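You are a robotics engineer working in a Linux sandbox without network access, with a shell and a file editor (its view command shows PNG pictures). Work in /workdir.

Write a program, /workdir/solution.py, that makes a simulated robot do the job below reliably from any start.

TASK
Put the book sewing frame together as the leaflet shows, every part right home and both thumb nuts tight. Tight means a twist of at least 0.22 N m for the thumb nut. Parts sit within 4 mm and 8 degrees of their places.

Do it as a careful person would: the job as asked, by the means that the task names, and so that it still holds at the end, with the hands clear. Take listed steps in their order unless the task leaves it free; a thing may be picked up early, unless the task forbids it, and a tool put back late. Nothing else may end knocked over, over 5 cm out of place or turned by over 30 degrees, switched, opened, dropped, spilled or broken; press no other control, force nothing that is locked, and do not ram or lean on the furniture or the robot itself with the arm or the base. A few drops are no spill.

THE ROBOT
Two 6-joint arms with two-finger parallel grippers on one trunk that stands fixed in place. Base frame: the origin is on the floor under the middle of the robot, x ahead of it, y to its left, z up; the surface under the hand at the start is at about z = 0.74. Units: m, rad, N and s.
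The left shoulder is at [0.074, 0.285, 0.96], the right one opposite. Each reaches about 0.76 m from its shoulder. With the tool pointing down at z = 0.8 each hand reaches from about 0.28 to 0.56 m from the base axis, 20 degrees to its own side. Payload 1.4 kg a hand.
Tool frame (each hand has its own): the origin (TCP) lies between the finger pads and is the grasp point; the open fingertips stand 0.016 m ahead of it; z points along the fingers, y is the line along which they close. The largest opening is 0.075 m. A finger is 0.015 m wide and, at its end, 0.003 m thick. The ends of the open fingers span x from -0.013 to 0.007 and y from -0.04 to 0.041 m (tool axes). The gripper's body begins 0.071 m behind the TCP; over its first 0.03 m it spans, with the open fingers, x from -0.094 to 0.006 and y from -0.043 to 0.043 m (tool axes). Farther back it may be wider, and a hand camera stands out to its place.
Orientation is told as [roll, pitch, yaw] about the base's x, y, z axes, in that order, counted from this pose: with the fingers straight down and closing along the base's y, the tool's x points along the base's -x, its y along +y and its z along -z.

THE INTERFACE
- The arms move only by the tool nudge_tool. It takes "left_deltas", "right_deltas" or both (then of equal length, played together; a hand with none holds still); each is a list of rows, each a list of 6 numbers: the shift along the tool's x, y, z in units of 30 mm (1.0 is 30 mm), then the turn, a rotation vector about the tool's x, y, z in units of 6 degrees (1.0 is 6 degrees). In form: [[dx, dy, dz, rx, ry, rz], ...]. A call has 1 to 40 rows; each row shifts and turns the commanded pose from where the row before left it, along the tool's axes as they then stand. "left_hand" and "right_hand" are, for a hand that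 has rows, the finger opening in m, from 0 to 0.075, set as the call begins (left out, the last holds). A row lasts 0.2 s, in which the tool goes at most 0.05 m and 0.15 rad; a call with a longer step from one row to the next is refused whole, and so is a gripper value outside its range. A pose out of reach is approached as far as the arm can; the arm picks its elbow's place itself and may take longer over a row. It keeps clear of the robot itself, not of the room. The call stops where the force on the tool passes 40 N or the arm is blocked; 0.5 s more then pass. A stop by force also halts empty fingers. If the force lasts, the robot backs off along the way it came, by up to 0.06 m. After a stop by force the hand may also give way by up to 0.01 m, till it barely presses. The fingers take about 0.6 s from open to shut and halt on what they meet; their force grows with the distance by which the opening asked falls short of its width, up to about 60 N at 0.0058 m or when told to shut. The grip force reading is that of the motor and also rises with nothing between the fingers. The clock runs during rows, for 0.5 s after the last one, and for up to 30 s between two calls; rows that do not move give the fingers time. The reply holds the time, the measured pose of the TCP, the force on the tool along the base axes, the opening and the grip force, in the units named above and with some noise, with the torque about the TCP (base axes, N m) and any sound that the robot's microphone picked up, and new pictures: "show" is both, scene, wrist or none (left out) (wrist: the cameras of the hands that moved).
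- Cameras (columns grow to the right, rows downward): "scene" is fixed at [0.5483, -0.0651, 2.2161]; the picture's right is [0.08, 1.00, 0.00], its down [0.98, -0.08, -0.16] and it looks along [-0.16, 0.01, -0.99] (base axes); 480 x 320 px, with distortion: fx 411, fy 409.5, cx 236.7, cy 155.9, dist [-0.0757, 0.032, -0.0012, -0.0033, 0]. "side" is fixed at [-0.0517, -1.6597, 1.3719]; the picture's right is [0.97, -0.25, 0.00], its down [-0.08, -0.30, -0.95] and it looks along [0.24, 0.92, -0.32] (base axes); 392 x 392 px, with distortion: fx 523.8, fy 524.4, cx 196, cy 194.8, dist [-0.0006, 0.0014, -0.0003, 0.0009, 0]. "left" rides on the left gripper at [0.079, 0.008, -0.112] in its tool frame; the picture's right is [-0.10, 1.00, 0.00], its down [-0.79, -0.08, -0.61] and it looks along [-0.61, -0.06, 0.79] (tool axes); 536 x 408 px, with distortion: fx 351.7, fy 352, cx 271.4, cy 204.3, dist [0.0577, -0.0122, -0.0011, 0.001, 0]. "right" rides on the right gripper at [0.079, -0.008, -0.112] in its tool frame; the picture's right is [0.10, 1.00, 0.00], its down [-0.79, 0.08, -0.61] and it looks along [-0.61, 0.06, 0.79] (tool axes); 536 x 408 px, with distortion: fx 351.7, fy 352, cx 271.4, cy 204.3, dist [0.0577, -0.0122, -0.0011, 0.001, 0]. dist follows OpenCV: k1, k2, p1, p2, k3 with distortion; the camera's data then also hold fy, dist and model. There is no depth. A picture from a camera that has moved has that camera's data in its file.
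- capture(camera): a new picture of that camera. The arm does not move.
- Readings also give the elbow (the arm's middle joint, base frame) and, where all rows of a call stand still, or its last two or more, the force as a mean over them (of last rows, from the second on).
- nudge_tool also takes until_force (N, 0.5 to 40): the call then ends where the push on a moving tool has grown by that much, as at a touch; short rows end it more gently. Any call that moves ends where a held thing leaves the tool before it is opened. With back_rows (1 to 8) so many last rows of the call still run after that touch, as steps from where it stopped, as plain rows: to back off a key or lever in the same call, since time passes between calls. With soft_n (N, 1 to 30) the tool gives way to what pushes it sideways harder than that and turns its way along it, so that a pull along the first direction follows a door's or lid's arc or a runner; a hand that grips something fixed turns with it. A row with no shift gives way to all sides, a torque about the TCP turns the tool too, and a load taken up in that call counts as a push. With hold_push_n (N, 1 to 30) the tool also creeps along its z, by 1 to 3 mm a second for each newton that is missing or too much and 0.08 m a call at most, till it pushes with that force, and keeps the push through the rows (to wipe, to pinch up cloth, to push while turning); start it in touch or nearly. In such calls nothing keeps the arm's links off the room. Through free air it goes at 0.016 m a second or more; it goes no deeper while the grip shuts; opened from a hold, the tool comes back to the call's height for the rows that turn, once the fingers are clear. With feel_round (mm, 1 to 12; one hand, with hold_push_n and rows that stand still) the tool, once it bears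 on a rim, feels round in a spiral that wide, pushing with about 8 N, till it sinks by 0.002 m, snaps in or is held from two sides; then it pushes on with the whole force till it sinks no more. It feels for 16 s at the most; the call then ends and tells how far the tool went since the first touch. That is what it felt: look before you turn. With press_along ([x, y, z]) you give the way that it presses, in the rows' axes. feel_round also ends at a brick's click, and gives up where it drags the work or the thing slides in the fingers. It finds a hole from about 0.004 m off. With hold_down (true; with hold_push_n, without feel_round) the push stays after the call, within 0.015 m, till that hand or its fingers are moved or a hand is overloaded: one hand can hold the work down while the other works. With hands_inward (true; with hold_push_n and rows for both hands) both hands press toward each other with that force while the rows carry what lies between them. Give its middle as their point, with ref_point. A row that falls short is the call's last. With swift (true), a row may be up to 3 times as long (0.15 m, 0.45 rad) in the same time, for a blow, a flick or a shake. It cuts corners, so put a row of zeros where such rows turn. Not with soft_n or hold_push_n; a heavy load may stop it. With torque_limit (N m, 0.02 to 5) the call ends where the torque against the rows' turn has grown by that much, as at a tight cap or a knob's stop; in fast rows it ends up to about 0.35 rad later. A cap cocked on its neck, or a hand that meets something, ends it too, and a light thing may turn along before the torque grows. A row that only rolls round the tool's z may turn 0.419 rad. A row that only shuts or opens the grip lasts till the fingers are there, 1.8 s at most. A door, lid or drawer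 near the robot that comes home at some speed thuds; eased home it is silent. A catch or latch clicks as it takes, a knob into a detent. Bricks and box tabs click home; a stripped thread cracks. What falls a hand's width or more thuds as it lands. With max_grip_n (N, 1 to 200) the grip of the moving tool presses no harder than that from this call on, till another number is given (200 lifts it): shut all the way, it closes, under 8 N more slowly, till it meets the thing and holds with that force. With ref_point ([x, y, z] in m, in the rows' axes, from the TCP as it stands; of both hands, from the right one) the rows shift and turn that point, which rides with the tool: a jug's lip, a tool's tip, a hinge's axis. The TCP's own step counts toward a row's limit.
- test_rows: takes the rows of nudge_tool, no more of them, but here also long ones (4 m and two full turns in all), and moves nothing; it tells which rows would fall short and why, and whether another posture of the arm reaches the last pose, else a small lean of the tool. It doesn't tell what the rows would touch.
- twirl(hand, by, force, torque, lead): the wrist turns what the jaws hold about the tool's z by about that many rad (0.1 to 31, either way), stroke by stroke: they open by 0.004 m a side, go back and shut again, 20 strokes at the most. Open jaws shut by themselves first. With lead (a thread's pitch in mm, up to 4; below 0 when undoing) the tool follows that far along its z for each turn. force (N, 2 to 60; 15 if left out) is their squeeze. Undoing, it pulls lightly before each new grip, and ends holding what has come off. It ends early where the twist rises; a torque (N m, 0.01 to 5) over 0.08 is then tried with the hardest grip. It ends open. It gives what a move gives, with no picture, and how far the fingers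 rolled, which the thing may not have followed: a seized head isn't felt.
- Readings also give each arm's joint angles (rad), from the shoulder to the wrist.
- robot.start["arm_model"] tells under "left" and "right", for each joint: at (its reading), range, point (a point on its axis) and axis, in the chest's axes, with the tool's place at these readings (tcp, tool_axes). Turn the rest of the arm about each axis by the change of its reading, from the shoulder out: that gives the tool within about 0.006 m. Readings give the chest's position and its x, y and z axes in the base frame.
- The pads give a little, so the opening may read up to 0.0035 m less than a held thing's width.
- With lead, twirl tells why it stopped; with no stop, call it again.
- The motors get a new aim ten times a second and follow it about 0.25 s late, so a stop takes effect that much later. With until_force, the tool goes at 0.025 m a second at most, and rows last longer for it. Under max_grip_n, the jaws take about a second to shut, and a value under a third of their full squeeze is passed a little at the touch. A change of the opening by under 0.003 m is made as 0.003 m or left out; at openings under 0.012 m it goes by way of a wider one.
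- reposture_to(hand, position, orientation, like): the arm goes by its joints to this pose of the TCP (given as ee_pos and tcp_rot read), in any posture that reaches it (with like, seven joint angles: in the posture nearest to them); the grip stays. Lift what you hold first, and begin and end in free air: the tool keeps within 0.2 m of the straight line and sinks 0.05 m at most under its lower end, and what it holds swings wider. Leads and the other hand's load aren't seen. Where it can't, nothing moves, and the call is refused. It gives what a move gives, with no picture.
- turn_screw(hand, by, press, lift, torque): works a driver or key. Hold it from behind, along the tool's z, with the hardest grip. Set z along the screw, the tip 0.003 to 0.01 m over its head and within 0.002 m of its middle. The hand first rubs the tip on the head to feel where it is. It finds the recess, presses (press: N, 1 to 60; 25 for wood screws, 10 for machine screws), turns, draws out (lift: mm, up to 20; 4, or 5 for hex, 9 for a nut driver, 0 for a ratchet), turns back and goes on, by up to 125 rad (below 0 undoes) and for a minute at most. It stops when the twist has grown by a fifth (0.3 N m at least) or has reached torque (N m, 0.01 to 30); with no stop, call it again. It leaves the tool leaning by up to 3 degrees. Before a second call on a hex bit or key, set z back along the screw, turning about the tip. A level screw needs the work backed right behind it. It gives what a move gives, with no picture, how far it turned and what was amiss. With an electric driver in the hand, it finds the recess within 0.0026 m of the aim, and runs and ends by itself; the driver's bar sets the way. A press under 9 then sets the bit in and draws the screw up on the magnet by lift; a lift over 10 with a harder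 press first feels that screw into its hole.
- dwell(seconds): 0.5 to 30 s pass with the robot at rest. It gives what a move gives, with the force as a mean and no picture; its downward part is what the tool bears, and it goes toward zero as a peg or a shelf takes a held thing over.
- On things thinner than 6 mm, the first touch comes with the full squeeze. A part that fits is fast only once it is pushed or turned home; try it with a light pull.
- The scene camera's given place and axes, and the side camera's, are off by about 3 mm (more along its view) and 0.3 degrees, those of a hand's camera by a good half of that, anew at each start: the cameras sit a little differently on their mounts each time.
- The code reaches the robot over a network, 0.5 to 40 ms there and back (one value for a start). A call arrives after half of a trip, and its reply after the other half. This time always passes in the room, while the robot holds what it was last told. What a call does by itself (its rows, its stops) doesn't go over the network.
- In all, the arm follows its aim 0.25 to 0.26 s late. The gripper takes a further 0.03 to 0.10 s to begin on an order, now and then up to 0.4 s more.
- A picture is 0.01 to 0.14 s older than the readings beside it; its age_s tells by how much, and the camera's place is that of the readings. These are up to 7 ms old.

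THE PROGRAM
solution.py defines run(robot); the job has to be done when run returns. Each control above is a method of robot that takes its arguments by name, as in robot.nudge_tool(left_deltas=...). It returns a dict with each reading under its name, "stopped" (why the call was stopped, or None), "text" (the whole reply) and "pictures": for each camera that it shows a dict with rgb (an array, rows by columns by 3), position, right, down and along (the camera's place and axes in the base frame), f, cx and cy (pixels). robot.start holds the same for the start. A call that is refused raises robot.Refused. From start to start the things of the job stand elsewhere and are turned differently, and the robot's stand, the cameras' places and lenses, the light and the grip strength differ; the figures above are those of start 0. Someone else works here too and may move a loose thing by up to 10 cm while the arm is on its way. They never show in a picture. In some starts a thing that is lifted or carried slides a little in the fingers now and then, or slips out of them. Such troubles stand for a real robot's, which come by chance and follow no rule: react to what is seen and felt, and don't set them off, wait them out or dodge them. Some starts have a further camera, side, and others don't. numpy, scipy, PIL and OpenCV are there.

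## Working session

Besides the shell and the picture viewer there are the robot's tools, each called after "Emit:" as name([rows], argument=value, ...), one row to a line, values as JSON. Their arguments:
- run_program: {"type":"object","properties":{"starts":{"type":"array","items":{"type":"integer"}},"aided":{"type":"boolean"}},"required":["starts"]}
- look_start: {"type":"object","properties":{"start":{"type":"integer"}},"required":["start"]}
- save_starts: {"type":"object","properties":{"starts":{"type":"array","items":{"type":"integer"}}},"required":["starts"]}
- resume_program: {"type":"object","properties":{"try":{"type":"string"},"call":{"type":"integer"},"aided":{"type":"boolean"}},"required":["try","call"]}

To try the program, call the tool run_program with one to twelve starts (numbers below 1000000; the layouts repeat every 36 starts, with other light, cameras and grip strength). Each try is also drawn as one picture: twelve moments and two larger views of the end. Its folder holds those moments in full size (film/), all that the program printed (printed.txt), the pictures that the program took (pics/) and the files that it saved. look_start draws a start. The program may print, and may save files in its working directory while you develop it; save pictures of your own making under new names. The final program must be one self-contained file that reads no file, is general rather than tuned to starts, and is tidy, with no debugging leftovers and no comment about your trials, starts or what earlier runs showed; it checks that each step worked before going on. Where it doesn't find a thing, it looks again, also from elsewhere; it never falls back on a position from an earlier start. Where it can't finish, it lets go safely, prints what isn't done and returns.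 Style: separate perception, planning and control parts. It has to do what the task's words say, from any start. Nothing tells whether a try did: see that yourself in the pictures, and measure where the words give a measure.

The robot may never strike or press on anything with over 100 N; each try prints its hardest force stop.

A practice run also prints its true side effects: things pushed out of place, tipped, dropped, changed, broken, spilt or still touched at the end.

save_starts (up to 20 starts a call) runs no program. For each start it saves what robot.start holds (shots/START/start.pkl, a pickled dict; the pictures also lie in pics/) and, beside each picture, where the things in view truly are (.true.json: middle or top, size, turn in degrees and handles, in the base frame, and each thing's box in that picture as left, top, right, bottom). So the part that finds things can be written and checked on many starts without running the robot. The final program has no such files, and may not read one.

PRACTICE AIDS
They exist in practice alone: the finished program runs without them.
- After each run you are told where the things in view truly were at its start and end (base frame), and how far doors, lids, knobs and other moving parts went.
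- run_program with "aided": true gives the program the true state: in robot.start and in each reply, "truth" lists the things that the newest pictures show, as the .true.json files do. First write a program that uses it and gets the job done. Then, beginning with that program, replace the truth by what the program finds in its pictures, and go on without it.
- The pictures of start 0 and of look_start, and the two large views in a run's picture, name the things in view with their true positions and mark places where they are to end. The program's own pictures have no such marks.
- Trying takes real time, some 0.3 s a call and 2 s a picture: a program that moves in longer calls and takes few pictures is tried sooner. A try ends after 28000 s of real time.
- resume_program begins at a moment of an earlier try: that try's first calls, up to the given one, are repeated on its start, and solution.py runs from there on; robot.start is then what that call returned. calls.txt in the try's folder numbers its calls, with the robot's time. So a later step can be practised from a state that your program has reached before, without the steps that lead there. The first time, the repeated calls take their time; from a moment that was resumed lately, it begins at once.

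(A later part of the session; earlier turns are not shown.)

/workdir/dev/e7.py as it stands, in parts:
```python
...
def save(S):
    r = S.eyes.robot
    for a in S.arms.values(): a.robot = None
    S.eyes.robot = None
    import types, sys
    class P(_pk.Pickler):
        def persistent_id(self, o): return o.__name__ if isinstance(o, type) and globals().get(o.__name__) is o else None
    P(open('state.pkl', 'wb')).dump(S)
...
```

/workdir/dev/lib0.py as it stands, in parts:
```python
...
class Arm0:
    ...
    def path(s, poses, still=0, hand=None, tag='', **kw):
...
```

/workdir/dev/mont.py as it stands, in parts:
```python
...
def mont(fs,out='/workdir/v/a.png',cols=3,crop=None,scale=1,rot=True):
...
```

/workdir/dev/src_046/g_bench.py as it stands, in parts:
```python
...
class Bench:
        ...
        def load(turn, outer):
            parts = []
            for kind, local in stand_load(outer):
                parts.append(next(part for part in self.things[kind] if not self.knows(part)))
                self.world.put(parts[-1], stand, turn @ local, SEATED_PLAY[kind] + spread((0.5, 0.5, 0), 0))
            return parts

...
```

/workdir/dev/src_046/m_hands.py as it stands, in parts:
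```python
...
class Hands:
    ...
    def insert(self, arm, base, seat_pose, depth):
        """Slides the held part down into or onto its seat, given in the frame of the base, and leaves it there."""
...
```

Emit:
run_program(starts=[217,218,219,220,221,222,223,224,225,226,227,228])

```text
start 217: the program ran to its end; ended at 1683 s after 1091 calls; force stops 0; side effects: none; picture: runs/048_start217/film.png
truly, at the start (base frame, m): frame bed middle [0.548, 0.147, 0.753], turned -83.0 degrees; tape anchor middle [0.462, 0.429, 0.773], turned -88.0 degrees; tape hanger middle [0.584, 0.364, 0.748], turned -179.0 degrees; tape anchor middle [0.464, 0.369, 0.773], turned -88.0 degrees; tape hanger middle [0.356, 0.582, 0.747], turned -92.0 degrees; tape anchor middle [0.493, -0.193, 0.773], turned -81.0 degrees; tape hanger middle [0.327, -0.044, 0.747], turned -142.0 degrees; tape anchor middle [0.484, -0.133, 0.773], turned -81.0 degrees; tape hanger middle [0.34, -0.201, 0.747], turned -173.0 degrees; upright middle [0.535, 0.494, 0.84], turned -88.0 degrees; height collar middle [0.462, 0.491, 0.778], turned -88.0 degrees; upright middle [0.577, -0.242, 0.84], turned -81.0 degrees; height collar middle [0.505, -0.253, 0.778], turned -81.0 degrees; crossbar middle [0.347, 0.258, 0.748], turned -83.0 degrees; thumb nut middle [0.632, 0.482, 0.749], turned -117.0 degrees; thumb nut middle [0.322, 0.042, 0.749], turned 42.0 degrees
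truly, at the end (base frame, m): frame bed middle [0.434, 0.16, 0.753], turned -81.0 degrees; tape anchor middle [0.382, 0.235, 0.771], turned -82.0 degrees; tape hanger middle [0.39, 0.182, 0.898], turned 98.0 degrees; tape anchor middle [0.39, 0.181, 0.771], turned -81.0 degrees; tape hanger middle [0.382, 0.234, 0.898], turned 101.0 degrees; tape anchor middle [0.406, 0.073, 0.771], turned -82.0 degrees; tape hanger middle [0.399, 0.128, 0.898], turned 99.0 degrees; tape anchor middle [0.399, 0.127, 0.771], turned -82.0 degrees; tape hanger middle [0.407, 0.074, 0.898], turned 99.0 degrees; upright middle [0.375, 0.285, 0.838], turned -84.0 degrees; height collar middle [0.375, 0.285, 0.886], turned -130.0 degrees; upright middle [0.414, 0.024, 0.838], turned -84.0 degrees; height collar middle [0.414, 0.024, 0.886], turned -41.0 degrees; crossbar middle [0.394, 0.154, 0.904], turned -81.0 degrees; thumb nut middle [0.375, 0.285, 0.921], turned -92.0 degrees; thumb nut middle [0.414, 0.024, 0.921], turned 42.0 degrees

start 218: the program ran to its end; ended at 1668 s after 974 calls; force stops 0; side effects: none; picture: runs/048_start218/film.png
truly, at the start (base frame, m): frame bed middle [0.493, -0.007, 0.753], turned -85.0 degrees; tape anchor middle [0.435, 0.315, 0.773], turned -90.0 degrees; tape hanger middle [0.652, 0.327, 0.747], turned 36.0 degrees; tape anchor middle [0.435, 0.255, 0.773], turned -90.0 degrees; tape hanger middle [0.599, 0.22, 0.747], turned -78.0 degrees; tape anchor middle [0.44, -0.363, 0.773], turned -94.0 degrees; tape hanger middle [0.703, -0.413, 0.747], turned 153.0 degrees; tape anchor middle [0.444, -0.303, 0.773], turned -94.0 degrees; tape hanger middle [0.587, -0.251, 0.747], turned 62.0 degrees; upright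 middle [0.51, 0.377, 0.84], turned -90.0 degrees; height collar middle [0.437, 0.377, 0.778], turned -90.0 degrees; upright middle [0.51, -0.43, 0.84], turned -94.0 degrees; height collar middle [0.437, -0.425, 0.778], turned -94.0 degrees; crossbar middle [0.315, -0.001, 0.748], turned -74.0 degrees; thumb nut middle [0.348, 0.236, 0.749], turned -171.0 degrees; thumb nut middle [0.307, -0.288, 0.749], turned 22.0 degrees
truly, at the end (base frame, m): frame bed middle [0.436, -0.014, 0.753], turned -87.0 degrees; tape anchor middle [0.392, 0.065, 0.771], turned -87.0 degrees; tape hanger middle [0.392, 0.065, 0.898], turned 94.0 degrees; tape anchor middle [0.395, 0.011, 0.771], turned -87.0 degrees; tape hanger middle [0.395, 0.011, 0.898], turned 93.0 degrees; tape anchor middle [0.401, -0.097, 0.771], turned -88.0 degrees; tape hanger middle [0.401, -0.097, 0.898], turned -86.0 degrees; tape anchor middle [0.397, -0.044, 0.771], turned -87.0 degrees; tape hanger middle [0.398, -0.044, 0.898], turned 92.0 degrees; upright middle [0.39, 0.116, 0.838], turned -89.0 degrees; height collar middle [0.39, 0.116, 0.886], turned -21.0 degrees; upright middle [0.403, -0.148, 0.838], turned -90.0 degrees; height collar middle [0.403, -0.148, 0.886], turned 23.0 degrees; crossbar middle [0.396, -0.016, 0.904], turned -87.0 degrees; thumb nut middle [0.39, 0.116, 0.921], turned 172.0 degrees; thumb nut middle [0.403, -0.148, 0.921], turned 12.0 degrees

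start 219: the program ran to its end; ended at 1499 s after 921 calls; force stops 0; side effects: none; picture: runs/048_start219/film.png
truly, at the start (base frame, m): frame bed middle [0.477, 0.169, 0.753], turned -85.0 degrees; tape anchor middle [0.378, 0.5, 0.773], turned -102.0 degrees; tape hanger middle [0.639, 0.487, 0.747], turned -30.0 degrees; tape anchor middle [0.365, 0.442, 0.773], turned -102.0 degrees; tape hanger middle [0.274, 0.385, 0.747], turned 6.0 degrees; tape anchor middle [0.445, -0.201, 0.773], turned -107.0 degrees; tape hanger middle [0.337, -0.098, 0.747], turned 7.0 degrees; tape anchor middle [0.462, -0.144, 0.773], turned -107.0 degrees; tape hanger middle [0.454, -0.042, 0.747], turned -24.0 degrees; upright middle [0.465, 0.545, 0.84], turned -102.0 degrees; height collar middle [0.393, 0.561, 0.778], turned -102.0 degrees; upright middle [0.498, -0.283, 0.84], turned -107.0 degrees; height collar middle [0.429, -0.261, 0.778], turned -107.0 degrees; crossbar middle [0.32, 0.143, 0.748], turned 84.0 degrees; thumb nut middle [0.249, 0.198, 0.749], turned 119.0 degrees; thumb nut middle [0.26, -0.252, 0.749], turned -23.0 degrees
truly, at the end (base frame, m): frame bed middle [0.476, 0.168, 0.753], turned -85.0 degrees; tape anchor middle [0.429, 0.246, 0.771], turned -85.0 degrees; tape hanger middle [0.429, 0.246, 0.898], turned 95.0 degrees; tape anchor middle [0.434, 0.192, 0.771], turned -84.0 degrees; tape hanger middle [0.434, 0.192, 0.898], turned 94.0 degrees; tape anchor middle [0.444, 0.084, 0.771], turned -84.0 degrees; tape hanger middle [0.444, 0.084, 0.898], turned 97.0 degrees; tape anchor middle [0.439, 0.138, 0.771], turned -85.0 degrees; tape hanger middle [0.439, 0.138, 0.898], turned 95.0 degrees; upright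 middle [0.425, 0.296, 0.838], turned -87.0 degrees; height collar middle [0.425, 0.297, 0.886], turned 160.0 degrees; upright middle [0.448, 0.034, 0.838], turned -87.0 degrees; height collar middle [0.448, 0.034, 0.886], turned -118.0 degrees; crossbar middle [0.436, 0.165, 0.904], turned 95.0 degrees; thumb nut middle [0.425, 0.296, 0.921], turned -94.0 degrees; thumb nut middle [0.448, 0.034, 0.921], turned -2.0 degrees

start 220: the program ran to its end; ended at 1523 s after 919 calls; force stops 0; side effects: none; picture: runs/048_start220/film.png
truly, at the start (base frame, m): frame bed middle [0.544, 0.016, 0.753], turned -89.0 degrees; tape anchor middle [0.402, 0.312, 0.773], turned -79.0 degrees; tape hanger middle [0.66, 0.405, 0.747], turned 83.0 degrees; tape anchor middle [0.413, 0.253, 0.773], turned -79.0 degrees; tape hanger middle [0.566, 0.418, 0.747], turned -139.0 degrees; tape anchor middle [0.507, -0.271, 0.773], turned -102.0 degrees; tape hanger middle [0.314, -0.209, 0.747], turned -112.0 degrees; tape anchor middle [0.52, -0.212, 0.773], turned -102.0 degrees; tape hanger middle [0.408, -0.263, 0.747], turned 158.0 degrees; upright middle [0.464, 0.387, 0.84], turned -79.0 degrees; height collar middle [0.392, 0.373, 0.778], turned -79.0 degrees; upright middle [0.567, -0.347, 0.84], turned -102.0 degrees; height collar middle [0.495, -0.332, 0.778], turned -102.0 degrees; crossbar middle [0.36, -0.006, 0.748], turned 66.0 degrees; thumb nut middle [0.306, 0.307, 0.749], turned -103.0 degrees; thumb nut middle [0.412, -0.361, 0.749], turned 44.0 degrees
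truly, at the end (base frame, m): frame bed middle [0.424, 0.022, 0.753], turned -87.0 degrees; tape anchor middle [0.379, 0.102, 0.771], turned -87.0 degrees; tape hanger middle [0.383, 0.047, 0.898], turned 94.0 degrees; tape hanger middle [0.38, 0.101, 0.898], turned 93.0 degrees; tape anchor middle [0.388, -0.061, 0.771], turned -87.0 degrees; tape hanger middle [0.385, -0.007, 0.898], turned 93.0 degrees; tape anchor middle [0.385, -0.007, 0.771], turned -87.0 degrees; tape hanger middle [0.388, -0.061, 0.898], turned 93.0 degrees; upright middle [0.377, 0.152, 0.838], turned -89.0 degrees; height collar middle [0.377, 0.153, 0.886], turned -67.0 degrees; upright middle [0.391, -0.112, 0.838], turned -90.0 degrees; height collar middle [0.391, -0.112, 0.886], turned -45.0 degrees; crossbar middle [0.384, 0.02, 0.904], turned 93.0 degrees; thumb nut middle [0.377, 0.152, 0.921], turned 173.0 degrees; thumb nut middle [0.391, -0.112, 0.921], turned 125.0 degrees

start 221: the program ran to its end; ended at 1451 s after 881 calls; force stops 0; side effects: none; picture: runs/048_start221/film.png
truly, at the start (base frame, m): frame bed middle [0.52, 0.032, 0.753], turned -81.0 degrees; tape anchor middle [0.453, 0.313, 0.773], turned -91.0 degrees; tape hanger middle [0.62, 0.454, 0.747], turned 88.0 degrees; tape anchor middle [0.452, 0.253, 0.773], turned -91.0 degrees; tape hanger middle [0.329, 0.244, 0.747], turned -135.0 degrees; tape anchor middle [0.488, -0.303, 0.773], turned -105.0 degrees; tape hanger middle [0.407, -0.226, 0.747], turned 5.0 degrees; tape anchor middle [0.503, -0.245, 0.773], turned -105.0 degrees; tape hanger middle [0.634, -0.481, 0.747], turned -172.0 degrees; upright middle [0.53, 0.373, 0.84], turned -91.0 degrees; height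 collar middle [0.457, 0.375, 0.778], turned -91.0 degrees; upright middle [0.545, -0.382, 0.84], turned -105.0 degrees; height collar middle [0.474, -0.363, 0.778], turned -105.0 degrees; crossbar middle [0.321, 0.025, 0.748], turned -79.0 degrees; thumb nut middle [0.304, 0.341, 0.749], turned -63.0 degrees; thumb nut middle [0.388, -0.323, 0.749], turned 91.0 degrees
truly, at the end (base frame, m): frame bed middle [0.43, 0.038, 0.753], turned -79.0 degrees; tape hanger middle [0.374, 0.109, 0.898], turned 101.0 degrees; tape hanger middle [0.386, 0.056, 0.898], turned 102.0 degrees; tape anchor middle [0.407, -0.05, 0.771], turned -79.0 degrees; tape hanger middle [0.396, 0.003, 0.898], turned 102.0 degrees; tape anchor middle [0.396, 0.003, 0.771], turned -79.0 degrees; tape hanger middle [0.407, -0.05, 0.898], turned 103.0 degrees; upright middle [0.365, 0.16, 0.838], turned -81.0 degrees; height collar middle [0.366, 0.16, 0.886], turned -172.0 degrees; upright middle [0.417, -0.099, 0.838], turned -82.0 degrees; height collar middle [0.417, -0.099, 0.886], turned -122.0 degrees; crossbar middle [0.391, 0.03, 0.904], turned -78.0 degrees; thumb nut middle [0.365, 0.16, 0.921], turned -134.0 degrees; thumb nut middle [0.417, -0.099, 0.921], turned 45.0 degrees

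start 222: the program ran to its end; ended at 1555 s after 947 calls; force stops 0; side effects: none; picture: runs/048_start222/film.png
truly, at the start (base frame, m): frame bed middle [0.611, 0.065, 0.753], turned -90.0 degrees; tape hanger middle [0.532, 0.541, 0.747], turned -68.0 degrees; tape hanger middle [0.613, 0.338, 0.747], turned -137.0 degrees; tape anchor middle [0.404, -0.257, 0.773], turned -70.0 degrees; tape hanger middle [0.331, -0.079, 0.747], turned 50.0 degrees; tape anchor middle [0.383, -0.2, 0.773], turned -70.0 degrees; tape hanger middle [0.588, -0.238, 0.747], turned -107.0 degrees; upright middle [0.537, 0.397, 0.84], turned -92.0 degrees; height collar middle [0.464, 0.399, 0.778], turned -92.0 degrees; upright middle [0.495, -0.29, 0.84], turned -70.0 degrees; height collar middle [0.427, -0.315, 0.778], turned -70.0 degrees; crossbar middle [0.383, 0.152, 0.748], turned 97.0 degrees; thumb nut middle [0.681, 0.32, 0.749], turned 2.0 degrees; thumb nut middle [0.42, -0.09, 0.749], turned -73.0 degrees; parts stand middle [0.439, -0.244, 0.754], turned -70.0 degrees; parts stand middle [0.497, 0.336, 0.754], turned -92.0 degrees
truly, at the end (base frame, m): frame bed middle [0.436, 0.068, 0.753], turned -87.0 degrees; tape anchor middle [0.392, 0.148, 0.771], turned -87.0 degrees; tape hanger middle [0.392, 0.146, 0.898], turned 93.0 degrees; tape hanger middle [0.395, 0.093, 0.898], turned 92.0 degrees; tape anchor middle [0.4, -0.015, 0.771], turned -87.0 degrees; tape hanger middle [0.398, 0.038, 0.898], turned 94.0 degrees; tape anchor middle [0.397, 0.039, 0.771], turned -87.0 degrees; tape hanger middle [0.401, -0.015, 0.898], turned 93.0 degrees; upright middle [0.39, 0.198, 0.838], turned -89.0 degrees; height collar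 middle [0.39, 0.199, 0.886], turned -90.0 degrees; upright middle [0.403, -0.065, 0.838], turned 0.0 degrees; height collar middle [0.403, -0.065, 0.886], turned -91.0 degrees; crossbar middle [0.397, 0.066, 0.904], turned 93.0 degrees; thumb nut middle [0.39, 0.198, 0.921], turned -31.0 degrees; thumb nut middle [0.403, -0.065, 0.921], turned -143.0 degrees

start 223: the program ran to its end; ended at 1699 s after 1065 calls; force stops 0; side effects: none; picture: runs/048_start223/film.png
truly, at the start (base frame, m): frame bed middle [0.458, -0.007, 0.753], turned 91.0 degrees; tape anchor middle [0.421, 0.266, 0.773], turned -88.0 degrees; tape hanger middle [0.291, 0.05, 0.747], turned 152.0 degrees; tape anchor middle [0.423, 0.206, 0.773], turned -88.0 degrees; tape hanger middle [0.282, 0.161, 0.747], turned -67.0 degrees; tape anchor middle [0.35, -0.348, 0.773], turned -109.0 degrees; tape hanger middle [0.524, -0.269, 0.747], turned -70.0 degrees; tape anchor middle [0.369, -0.291, 0.773], turned -109.0 degrees; tape hanger middle [0.374, -0.206, 0.747], turned 90.0 degrees; upright middle [0.493, 0.331, 0.84], turned -88.0 degrees; height collar middle [0.42, 0.328, 0.778], turned -88.0 degrees; upright middle [0.401, -0.431, 0.84], turned -109.0 degrees; height collar middle [0.332, -0.407, 0.778], turned -109.0 degrees; crossbar middle [0.251, -0.283, 0.748], turned 88.0 degrees; thumb nut middle [0.616, 0.17, 0.749], turned -21.0 degrees; thumb nut middle [0.525, -0.348, 0.749], turned 16.0 degrees
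truly, at the end (base frame, m): frame bed middle [0.344, -0.005, 0.753], turned 94.0 degrees; tape anchor middle [0.377, 0.08, 0.771], turned -86.0 degrees; tape hanger middle [0.381, 0.025, 0.898], turned 94.0 degrees; tape anchor middle [0.381, 0.026, 0.771], turned -86.0 degrees; tape hanger middle [0.378, 0.079, 0.898], turned 94.0 degrees; tape anchor middle [0.39, -0.083, 0.771], turned -85.0 degrees; tape hanger middle [0.39, -0.082, 0.898], turned 94.0 degrees; tape anchor middle [0.386, -0.029, 0.771], turned -86.0 degrees; tape hanger middle [0.386, -0.028, 0.898], turned 95.0 degrees; upright middle [0.374, 0.13, 0.838], turned -89.0 degrees; height collar middle [0.374, 0.13, 0.886], turned 1.0 degrees; upright middle [0.394, -0.133, 0.838], turned -178.0 degrees; height collar middle [0.394, -0.133, 0.886], turned -114.0 degrees; crossbar middle [0.384, -0.002, 0.904], turned -85.0 degrees; thumb nut middle [0.374, 0.13, 0.921], turned -52.0 degrees; thumb nut middle [0.394, -0.133, 0.921], turned 64.0 degrees

start 224: the program ran to its end; ended at 1999 s after 1359 calls; force stops 0; side effects: none; picture: runs/048_start224/film.png
truly, at the start (base frame, m): frame bed middle [0.577, 0.147, 0.753], turned 86.0 degrees; tape anchor middle [0.478, 0.481, 0.773], turned -85.0 degrees; tape hanger middle [0.679, 0.454, 0.747], turned -156.0 degrees; tape anchor middle [0.484, 0.421, 0.773], turned -85.0 degrees; tape hanger middle [0.514, 0.637, 0.747], turned -104.0 degrees; tape anchor middle [0.485, -0.195, 0.773], turned -98.0 degrees; tape hanger middle [0.451, -0.006, 0.747], turned 173.0 degrees; tape anchor middle [0.493, -0.136, 0.773], turned -98.0 degrees; tape hanger middle [0.309, 0.041, 0.742], turned 94.0 degrees;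 upright middle [0.547, 0.55, 0.84], turned -85.0 degrees; height collar middle [0.474, 0.543, 0.778], turned -85.0 degrees; upright middle [0.55, -0.267, 0.84], turned -98.0 degrees; height collar middle [0.478, -0.257, 0.778], turned -98.0 degrees; crossbar middle [0.409, 0.221, 0.748], turned 87.0 degrees; thumb nut middle [0.357, 0.493, 0.749], turned 144.0 degrees; thumb nut middle [0.39, 0.031, 0.749], turned -81.0 degrees
truly, at the end (base frame, m): frame bed middle [0.463, 0.105, 0.753], turned 93.0 degrees; tape anchor middle [0.499, 0.188, 0.771], turned -87.0 degrees; tape hanger middle [0.501, 0.135, 0.898], turned 93.0 degrees; tape anchor middle [0.501, 0.135, 0.771], turned -87.0 degrees; tape hanger middle [0.499, 0.189, 0.898], turned -88.0 degrees; tape anchor middle [0.507, 0.026, 0.771], turned -87.0 degrees; tape hanger middle [0.506, 0.026, 0.898], turned 93.0 degrees; tape anchor middle [0.504, 0.08, 0.771], turned -87.0 degrees; tape hanger middle [0.504, 0.08, 0.898], turned 93.0 degrees; upright middle [0.496, 0.239, 0.838], turned -90.0 degrees; height collar middle [0.496, 0.238, 0.886], turned -93.0 degrees; upright middle [0.509, -0.025, 0.838], turned -87.0 degrees; height collar middle [0.51, -0.025, 0.886], turned -98.0 degrees; crossbar middle [0.502, 0.107, 0.904], turned 93.0 degrees; thumb nut middle [0.496, 0.239, 0.921], turned 149.0 degrees; thumb nut middle [0.509, -0.025, 0.921], turned 33.0 degrees

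start 225: the program ran to its end; ended at 1566 s after 912 calls; force stops 0; side effects: none; picture: runs/048_start225/film.png
truly, at the start (base frame, m): frame bed middle [0.444, 0.069, 0.753], turned -88.0 degrees; tape anchor middle [0.29, 0.387, 0.773], turned -74.0 degrees; tape hanger middle [0.467, 0.322, 0.747], turned 130.0 degrees; tape anchor middle [0.306, 0.329, 0.773], turned -74.0 degrees; tape hanger middle [0.314, 0.234, 0.747], turned -118.0 degrees; tape anchor middle [0.298, -0.282, 0.773], turned -77.0 degrees; tape hanger middle [0.194, -0.157, 0.747], turned -166.0 degrees; tape anchor middle [0.284, -0.224, 0.773], turned -77.0 degrees; tape hanger middle [0.491, -0.288, 0.747], turned 42.0 degrees; upright middle [0.346, 0.467, 0.84], turned -74.0 degrees; height collar middle [0.275, 0.447, 0.778], turned -74.0 degrees; upright middle [0.385, -0.325, 0.84], turned -77.0 degrees; height collar middle [0.314, -0.342, 0.778], turned -77.0 degrees; crossbar middle [0.283, 0.004, 0.748], turned -80.0 degrees; thumb nut middle [0.249, 0.199, 0.749], turned -163.0 degrees; thumb nut middle [0.474, -0.165, 0.749], turned 175.0 degrees
truly, at the end (base frame, m): frame bed middle [0.443, 0.069, 0.753], turned -88.0 degrees; tape anchor middle [0.4, 0.15, 0.771], turned -88.0 degrees; tape hanger middle [0.401, 0.149, 0.898], turned 91.0 degrees; tape anchor middle [0.402, 0.096, 0.771], turned -88.0 degrees; tape hanger middle [0.402, 0.095, 0.898], turned 92.0 degrees; tape anchor middle [0.406, -0.013, 0.771], turned -88.0 degrees; tape hanger middle [0.404, 0.041, 0.898], turned 91.0 degrees; tape anchor middle [0.404, 0.041, 0.771], turned -88.0 degrees; tape hanger middle [0.406, -0.013, 0.898], turned 91.0 degrees; upright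 middle [0.399, 0.2, 0.838], turned -91.0 degrees; height collar middle [0.4, 0.201, 0.886], turned -91.0 degrees; upright middle [0.408, -0.064, 0.838], turned -1.0 degrees; height collar middle [0.407, -0.063, 0.886], turned -114.0 degrees; crossbar middle [0.404, 0.069, 0.904], turned -88.0 degrees; thumb nut middle [0.399, 0.2, 0.921], turned 148.0 degrees; thumb nut middle [0.408, -0.064, 0.921], turned 128.0 degrees

start 226: the program ran to its end; ended at 1439 s after 877 calls; force stops 0; side effects: none; picture: runs/048_start226/film.png
truly, at the start (base frame, m): frame bed middle [0.564, -0.008, 0.753], turned -97.0 degrees; tape anchor middle [0.448, 0.314, 0.773], turned -88.0 degrees; tape hanger middle [0.438, 0.483, 0.747], turned -156.0 degrees; tape anchor middle [0.449, 0.254, 0.773], turned -88.0 degrees; tape hanger middle [0.384, 0.158, 0.747], turned 158.0 degrees; tape anchor middle [0.523, -0.331, 0.773], turned -97.0 degrees; tape hanger middle [0.37, 0.042, 0.747], turned 106.0 degrees; tape anchor middle [0.531, -0.271, 0.773], turned -97.0 degrees; tape hanger middle [0.372, -0.219, 0.747], turned -130.0 degrees; upright middle [0.521, 0.378, 0.84], turned -88.0 degrees; height collar middle [0.448, 0.376, 0.778], turned -88.0 degrees; upright middle [0.589, -0.402, 0.84], turned -97.0 degrees; height collar middle [0.517, -0.393, 0.778], turned -97.0 degrees; crossbar middle [0.438, -0.038, 0.748], turned 90.0 degrees; thumb nut middle [0.332, 0.322, 0.749], turned -127.0 degrees; thumb nut middle [0.429, -0.286, 0.749], turned 76.0 degrees
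truly, at the end (base frame, m): frame bed middle [0.454, -0.004, 0.753], turned -94.0 degrees; tape anchor middle [0.42, 0.08, 0.771], turned -94.0 degrees; tape hanger middle [0.42, 0.079, 0.898], turned 85.0 degrees; tape anchor middle [0.417, 0.026, 0.771], turned -94.0 degrees; tape hanger middle [0.416, 0.026, 0.898], turned 85.0 degrees; tape anchor middle [0.408, -0.082, 0.771], turned -94.0 degrees; tape hanger middle [0.412, -0.028, 0.898], turned 85.0 degrees; tape anchor middle [0.412, -0.028, 0.771], turned -94.0 degrees; tape hanger middle [0.408, -0.082, 0.898], turned 87.0 degrees; upright middle [0.424, 0.131, 0.838], turned -97.0 degrees; height collar middle [0.424, 0.131, 0.886], turned -76.0 degrees; upright middle [0.405, -0.133, 0.838], turned -97.0 degrees; height collar middle [0.405, -0.132, 0.886], turned -75.0 degrees; crossbar middle [0.414, -0.001, 0.904], turned 86.0 degrees; thumb nut middle [0.424, 0.131, 0.921], turned -83.0 degrees; thumb nut middle [0.405, -0.133, 0.921], turned 6.0 degrees

start 227: the program ran to its end; ended at 1527 s after 931 calls; force stops 0; side effects: none; picture: runs/048_start227/film.png
truly, at the start (base frame, m): frame bed middle [0.557, 0.083, 0.753], turned -93.0 degrees; tape anchor middle [0.524, 0.446, 0.773], turned -121.0 degrees; tape hanger middle [0.383, 0.307, 0.747], turned -75.0 degrees; tape anchor middle [0.493, 0.395, 0.773], turned -121.0 degrees; tape hanger middle [0.409, 0.163, 0.747], turned 14.0 degrees; tape anchor middle [0.466, -0.272, 0.773], turned -80.0 degrees; tape hanger middle [0.438, -0.09, 0.747], turned 169.0 degrees; tape anchor middle [0.456, -0.213, 0.773], turned -80.0 degrees; tape hanger middle [0.326, -0.112, 0.747], turned -79.0 degrees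; upright middle [0.62, 0.461, 0.84], turned -121.0 degrees; height collar middle [0.557, 0.499, 0.778], turned -121.0 degrees; upright middle [0.55, -0.321, 0.84], turned -80.0 degrees; height collar middle [0.478, -0.333, 0.778], turned -80.0 degrees; crossbar middle [0.33, 0.098, 0.748], turned -77.0 degrees; thumb nut middle [0.403, 0.385, 0.749], turned -26.0 degrees; thumb nut middle [0.438, -0.002, 0.749], turned 179.0 degrees
truly, at the end (base frame, m): frame bed middle [0.433, 0.089, 0.753], turned -90.0 degrees; tape anchor middle [0.394, 0.17, 0.771], turned -90.0 degrees; tape hanger middle [0.394, 0.17, 0.898], turned 87.0 degrees; tape anchor middle [0.393, 0.117, 0.771], turned -90.0 degrees; tape hanger middle [0.393, 0.116, 0.898], turned 88.0 degrees; tape anchor middle [0.392, 0.007, 0.771], turned -90.0 degrees; tape hanger middle [0.393, 0.063, 0.898], turned 90.0 degrees; tape anchor middle [0.393, 0.062, 0.771], turned -90.0 degrees; tape hanger middle [0.393, 0.008, 0.898], turned 91.0 degrees; upright middle [0.394, 0.221, 0.838], turned 177.0 degrees; height collar middle [0.395, 0.221, 0.886], turned -139.0 degrees; upright middle [0.392, -0.043, 0.838], turned -3.0 degrees; height collar middle [0.393, -0.042, 0.886], turned 18.0 degrees; crossbar middle [0.394, 0.089, 0.904], turned -90.0 degrees; thumb nut middle [0.394, 0.221, 0.921], turned -59.0 degrees; thumb nut middle [0.392, -0.043, 0.921], turned 147.0 degrees

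start 228: the program ran to its end; ended at 1502 s after 921 calls; force stops 0; side effects: none; picture: runs/048_start228/film.png
truly, at the start (base frame, m): frame bed middle [0.499, 0.021, 0.753], turned -72.0 degrees; tape anchor middle [0.392, 0.37, 0.773], turned -87.0 degrees; tape hanger middle [0.507, 0.564, 0.747], turned -99.0 degrees; tape anchor middle [0.396, 0.31, 0.773], turned -87.0 degrees; tape hanger middle [0.575, 0.365, 0.747], turned -94.0 degrees; tape anchor middle [0.333, -0.293, 0.773], turned -92.0 degrees; tape hanger middle [0.678, -0.149, 0.747], turned -47.0 degrees; tape anchor middle [0.335, -0.233, 0.773], turned -92.0 degrees; tape hanger middle [0.631, -0.204, 0.747], turned 120.0 degrees; upright middle [0.464, 0.436, 0.84], turned -87.0 degrees; height collar middle [0.391, 0.432, 0.778], turned -87.0 degrees; upright middle [0.406, -0.357, 0.84], turned -92.0 degrees; height collar middle [0.333, -0.355, 0.778], turned -92.0 degrees; crossbar middle [0.284, 0.119, 0.748], turned -97.0 degrees; thumb nut middle [0.464, 0.236, 0.749], turned 90.0 degrees; thumb nut middle [0.304, -0.148, 0.749], turned -35.0 degrees
truly, at the end (base frame, m): frame bed middle [0.438, 0.031, 0.753], turned -79.0 degrees; tape anchor middle [0.382, 0.103, 0.771], turned -79.0 degrees; tape hanger middle [0.382, 0.102, 0.898], turned 102.0 degrees; tape anchor middle [0.393, 0.05, 0.771], turned -80.0 degrees; tape hanger middle [0.392, 0.05, 0.898], turned 101.0 degrees; tape anchor middle [0.414, -0.057, 0.771], turned -79.0 degrees; tape hanger middle [0.404, -0.003, 0.898], turned 100.0 degrees; tape anchor middle [0.403, -0.004, 0.771], turned -79.0 degrees; tape hanger middle [0.415, -0.057, 0.898], turned 101.0 degrees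; upright middle [0.372, 0.152, 0.838], turned 99.0 degrees; height collar middle [0.372, 0.153, 0.886], turned -16.0 degrees; upright middle [0.424, -0.106, 0.838], turned -81.0 degrees; height collar middle [0.425, -0.106, 0.886], turned -104.0 degrees; crossbar middle [0.398, 0.023, 0.904], turned -78.0 degrees; thumb nut middle [0.372, 0.152, 0.921], turned 138.0 degrees; thumb nut middle [0.424, -0.106, 0.921], turned -110.0 degrees
```

```bash
cd /workdir; wc -c runs/048_*/printed.txt; cat runs/048_*/printed.txt
```

```text
0 runs/048_start217/printed.txt
0 runs/048_start218/printed.txt
0 runs/048_start219/printed.txt
0 runs/048_start220/printed.txt
0 runs/048_start221/printed.txt
0 runs/048_start222/printed.txt
0 runs/048_start223/printed.txt
0 runs/048_start224/printed.txt
0 runs/048_start225/printed.txt
0 runs/048_start226/printed.txt
0 runs/048_start227/printed.txt
0 runs/048_start228/printed.txt
0 total
```

```bash
cd /workdir; md5sum solution.py; ls runs/048_start221 runs/048_start221/film; ls runs/048_start221/pics | tail -6; ls runs/048_start221/pics | wc -l; cat runs/048_*/calls.txt | cut -d' ' -f4- | sort | uniq -c; for d in runs/048_*; do echo $d scene pics: $(ls $d/pics | grep -c 'scene.png') $(ls $d/pics | grep -c png); done
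```

```text
26bc642df2c3c3b3827bdc0447e42fb2  solution.py
runs/048_start221:
calls.txt
film
film.png
pics
printed.txt
solution.py

runs/048_start221/film:
00_0s.png
01_33s.png
02_91s.png
03_144s.png
04_217s.png
05_350s.png
06_487s.png
07_747s.png
08_879s.png
09_1031s.png
10_1272s.png
11_1451s.png
932_right.json
932_right.png
933_left.json
933_left.png
937_left.json
937_left.png
440
   2783 capture
   8022 nudge_tool
    993 reposture_to
runs/048_start217 scene pics: 3 261
runs/048_start218 scene pics: 3 239
runs/048_start219 scene pics: 3 214
runs/048_start220 scene pics: 3 224
runs/048_start221 scene pics: 3 220
runs/048_start222 scene pics: 3 228
runs/048_start223 scene pics: 3 258
runs/048_start224 scene pics: 3 292
runs/048_start225 scene pics: 3 229
runs/048_start226 scene pics: 3 210
runs/048_start227 scene pics: 3 227
runs/048_start228 scene pics: 3 229
```

```bash
cd /workdir; cat > dev/t39.py <<'E'
# for anchors left out of the end list: the latest wrist picture that shows their seats from the side
import json,glob,numpy as np
from PIL import Image,ImageDraw
S={220:[(.382,.047)],221:[(.375,.109),(.386,.056)],222:[(.395,.093)]}
out=[]
for s,ps in S.items():
    got=[]
    for f in sorted(glob.glob(f'runs/048_start{s}/pics/*t.json'),key=lambda f:-int(f.split('/')[-1].split('_')[0])):
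        c=json.load(open(f)); P=np.array([[*p,.783] for p in ps])-c['position']
        z=P@c['along']; fx=c.get('f',c.get('fx')); u=c['cx']+fx*(P@c['right'])/z; v=c['cy']+fx*(P@c['down'])/z
        if (z>0).all() and (abs(u-268)<250).all() and (abs(v-130)<120).all() and (np.hypot(P[:,0],P[:,1])>.5*abs(P[:,2])).all():
            im=Image.open(f[:-4]+'png').convert('RGB'); d=ImageDraw.Draw(im)
            for a,b in zip(u,v): d.ellipse([a-32,b-32,a+32,b+32],outline=(0,255,255))
            d.text((4,4),f"{s} {f.split('/')[-1]}",fill=(255,255,0)); got.append(im)
        if len(got)==2: break
    out.append(got)
W=Image.new('RGB',(536*3,408*2))
for i,g in enumerate(out):
    for j,im in enumerate(g): W.paste(im,(536*i,408*j))
W.save('v/a.png')
ims=[Image.open(sorted(glob.glob(f'runs/048_start{s}/film/11_*'))[0]).convert('RGB') for s in range(217,229)]
w,h=ims[0].size; W=Image.new('RGB',(4*w,3*h))
for i,im in enumerate(ims): ImageDraw.Draw(im).text((4,4),str(217+i),fill=(255,255,0)); W.paste(im,(i%4*w,i//4*h))
W.thumbnail((1900,1400)); W.save('v/b.png')
E
python dev/t39.py
```

```text
(no output)
```

View /workdir/v/a.png

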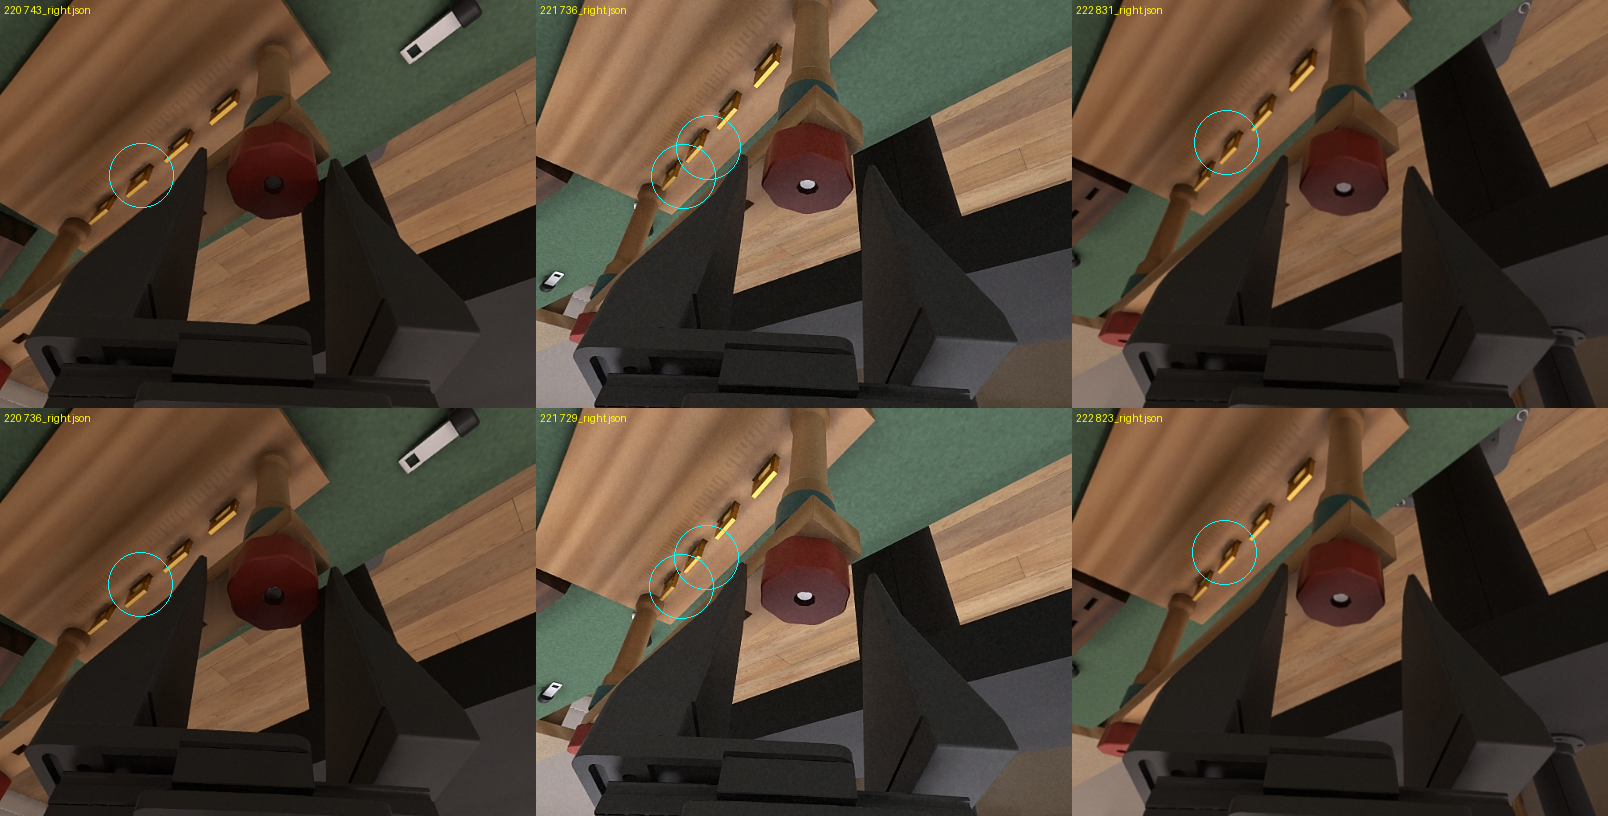

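View /workdir/v/b.png

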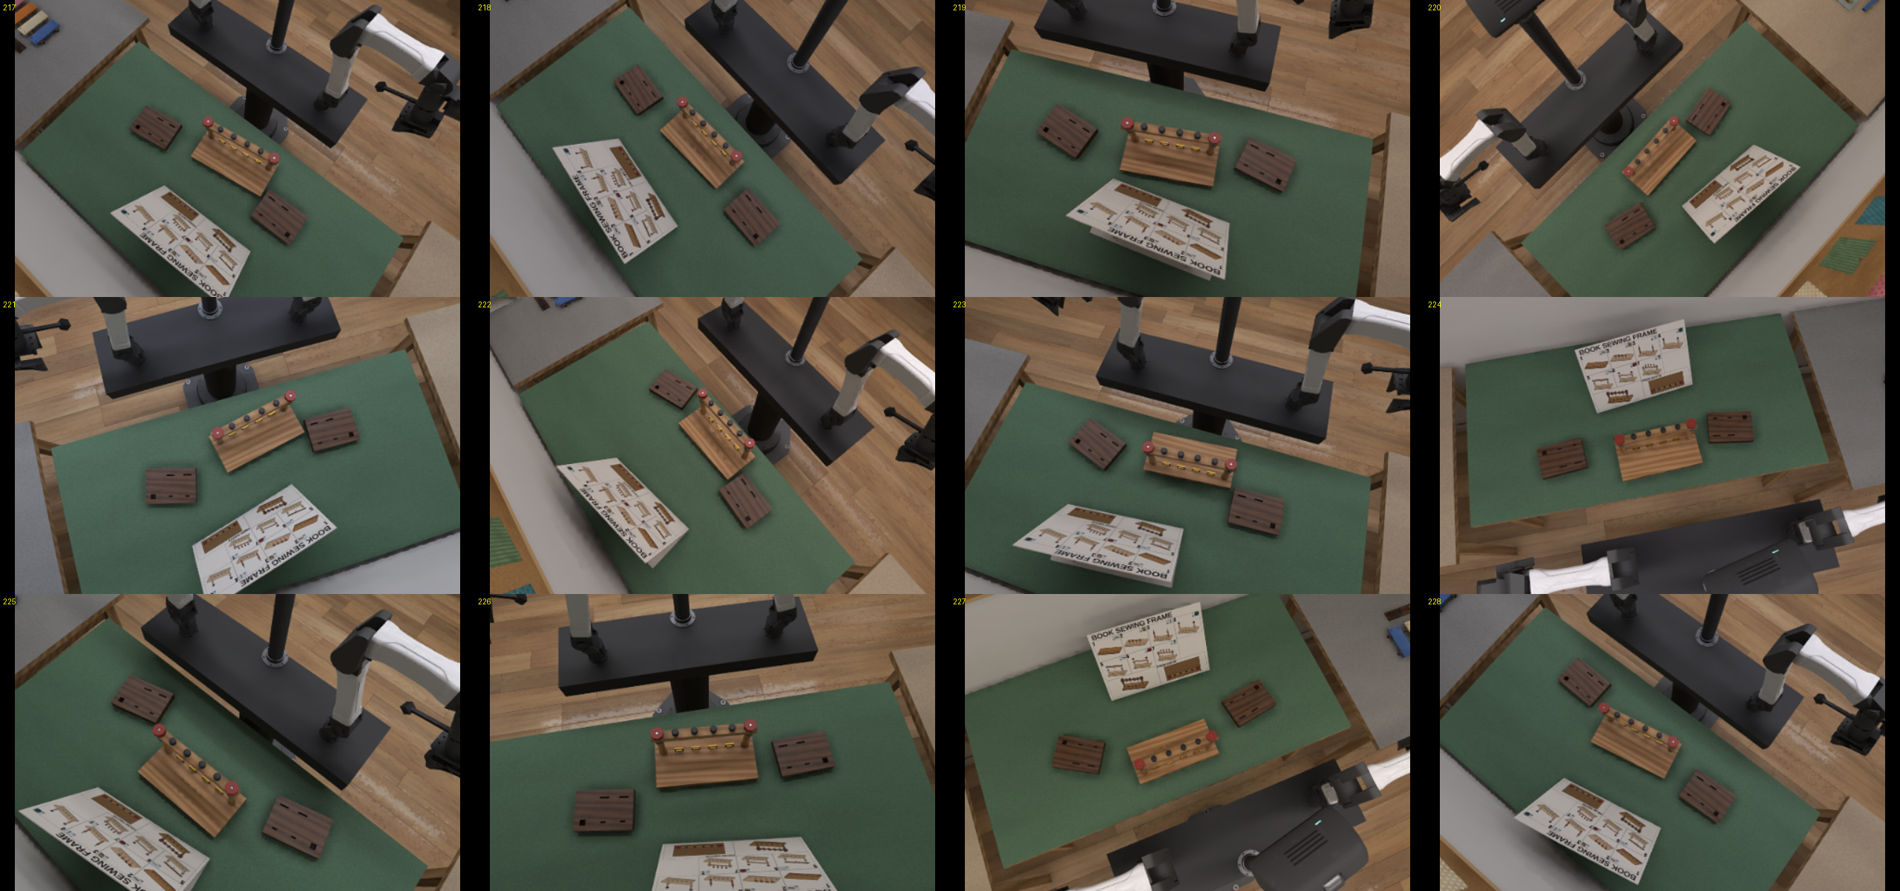

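```bash
cd /workdir; cat > dev/t40.py <<'E'
import glob,re,os
def calls(d):
    L=[l.split() for l in open(d+'/calls.txt')]; t=[0]+[float(l[1]) for l in L]
    return ''.join(l[3][0] for l in L),[round(b-a,1) for a,b in zip(t,t[1:])]
for d in sorted(glob.glob('runs/04[026]_*')):
    k,dt=calls(d)
    for m in re.finditer(r'SETBACK c(\d+) p\d+ (.*(left the tool|slipped|missed).*)',open(d+'/log.txt').read()):
        c=int(m[1]); print(d[5:],c,k[c-3:c]+'|'+k[c:c+9],dt[c-1:c+8],m[2][-50:])
E
python dev/t40.py
```

```text
040_start113 114 ncn|nnnnnncnn [2.6, 1.3, 0.8, 1.7, 1.5, 1.6, 1.5, 0.0, 2.3] move_aside', 'put_down', 'go', 'travel', 'follow']
040_start118 48 ncn|nnnnnncnr [3.3, 1.3, 0.7, 1.3, 1.5, 1.6, 1.5, 0.0, 8.5] move_aside', 'put_down', 'go', 'travel', 'follow']
042_start171 304 nnn|nnnnnncnr [1.6, 1.3, 0.7, 1.5, 1.5, 1.6, 1.5, 0.0, 2.3] ured one ['fit', 'take', 'pick', 'line', 'follow']
046_start179 714 ncn|nnnnnncnr [2.6, 1.3, 0.7, 1.4, 1.5, 1.5, 1.5, 0.1, 5.3] ed one ['fit', 'insert', 'go', 'travel', 'follow']
046_start196 342 ncn|nnnnnncnn [2.6, 1.3, 0.7, 1.6, 1.5, 1.6, 1.5, 0.0, 2.7] ed one ['fit', 'insert', 'go', 'travel', 'follow']
```

```bash
cd /workdir; cat >> dev/t40.py <<'E'
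print('--- by pattern')
import sys; sys.path.insert(0,'dev'); from mont import mont
fs=[]
for d in sorted(glob.glob('runs/04[0268]_*')):
    k,dt=calls(d)
    for c in range(len(k)-8):
        if k[c:c+7]=='nnnnnnc' and dt[c+1]<=0.9 and all(1.0<=x<=2.0 for x in [dt[c]]+dt[c+2:c+6]):
            print(d[5:],c,dt[c-1:c+7])
            if '048' in d:
                P=sorted(glob.glob(d+'/pics/*t.png'),key=lambda f:int(os.path.basename(f).split('_')[0]))
                print('   ',[os.path.basename(p) for p in P[:5]], k[:c].count('c'), len(P), k.count('c'))
                i=len(P)-k[c:].count('c'); fs+=P[i-1:i+3]
if fs: mont(fs,cols=4,scale=0.75,rot=False)
E
python dev/t40.py | sed -n '/by pattern/,$p'
```

```text
--- by pattern
040_start113 114 [2.6, 1.3, 0.8, 1.7, 1.5, 1.6, 1.5, 0.0]
040_start116 171 [0.1, 1.7, 0.9, 1.4, 1.3, 1.3, 1.9, 0.0]
040_start118 48 [3.3, 1.3, 0.7, 1.3, 1.5, 1.6, 1.5, 0.0]
040_start120 37 [1.9, 1.0, 0.9, 1.3, 1.3, 1.3, 2.0, 0.0]
040_start121 62 [1.8, 1.0, 0.9, 1.3, 1.3, 1.4, 1.9, 0.0]
040_start121 202 [0.1, 1.6, 0.9, 1.0, 1.1, 1.3, 1.9, 0.1]
040_start128 124 [1.0, 1.1, 0.9, 1.3, 1.3, 1.4, 1.9, 0.0]
042_start146 120 [0.9, 1.0, 0.9, 1.3, 1.3, 1.4, 1.9, 0.0]
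042_start162 648 [1.7, 1.0, 0.9, 1.0, 1.0, 1.0, 1.3, 0.1]
042_start171 304 [1.6, 1.3, 0.7, 1.5, 1.5, 1.6, 1.5, 0.0]
042_start176 43 [0.9, 1.0, 0.9, 1.3, 1.5, 1.3, 1.9, 0.1]
046_start179 714 [2.6, 1.3, 0.7, 1.4, 1.5, 1.5, 1.5, 0.1]
046_start194 47 [0.9, 1.3, 0.9, 1.3, 1.6, 1.3, 1.9, 0.1]
046_start196 342 [2.6, 1.3, 0.7, 1.6, 1.5, 1.6, 1.5, 0.0]
046_start211 110 [0.0, 1.5, 0.9, 1.5, 1.3, 1.4, 1.9, 0.0]
046_start211 865 [0.9, 1.0, 0.9, 1.0, 1.0, 1.3, 1.0, 0.0]
048_start218 106 [0.0, 1.7, 0.9, 1.3, 1.5, 1.4, 1.9, 0.0]
    ['000_left.png', '000_right.png', '009_left.png', '013_left.png', '017_left.png'] 32 235 235
048_start219 53 [6.3, 1.3, 0.7, 1.6, 1.5, 1.5, 1.5, 0.0]
    ['000_left.png', '000_right.png', '009_left.png', '013_left.png', '017_left.png'] 15 210 210
048_start220 75 [0.0, 1.6, 0.9, 1.4, 1.3, 1.3, 1.9, 0.0]
    ['000_left.png', '000_right.png', '009_left.png', '013_left.png', '017_left.png'] 21 220 220
048_start220 806 [2.7, 1.3, 0.7, 1.5, 1.6, 1.5, 1.5, 0.0]
    ['000_left.png', '000_right.png', '009_left.png', '013_left.png', '017_left.png'] 190 220 220
048_start221 84 [2.5, 1.3, 0.7, 1.5, 1.5, 1.5, 1.5, 0.0]
    ['000_left.png', '000_right.png', '010_left.png', '014_left.png', '018_left.png'] 22 216 216
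048_start223 267 [1.6, 1.4, 0.7, 1.6, 1.5, 1.6, 1.5, 0.1]
    ['000_left.png', '000_right.png', '009_left.png', '013_left.png', '017_left.png'] 67 254 254
048_start223 875 [2.3, 1.4, 0.7, 1.6, 1.5, 1.6, 1.5, 0.1]
    ['000_left.png', '000_right.png', '009_left.png', '013_left.png', '017_left.png'] 203 254 254
048_start224 1170 [2.2, 1.3, 0.7, 1.7, 1.6, 1.5, 1.5, 0.0]
    ['000_left.png', '000_right.png', '008_left.png', '012_left.png', '016_left.png'] 230 288 288
048_start225 316 [1.8, 1.3, 0.8, 1.5, 1.5, 1.6, 1.5, 0.1]
    ['000_left.png', '000_right.png', '009_left.png', '013_left.png', '017_left.png'] 89 225 225
```

```bash
cd /workdir; sed -i 's/dt\[c+1\]<=0.9/dt[c+1]<=0.8/; s/P\[i-1:i+3\]/P[i-1:i+2]/; s/cols=4,scale=0.75/cols=6,scale=0.58/' dev/t40.py; python dev/t40.py | grep -c "^048"
```

```text
7
```

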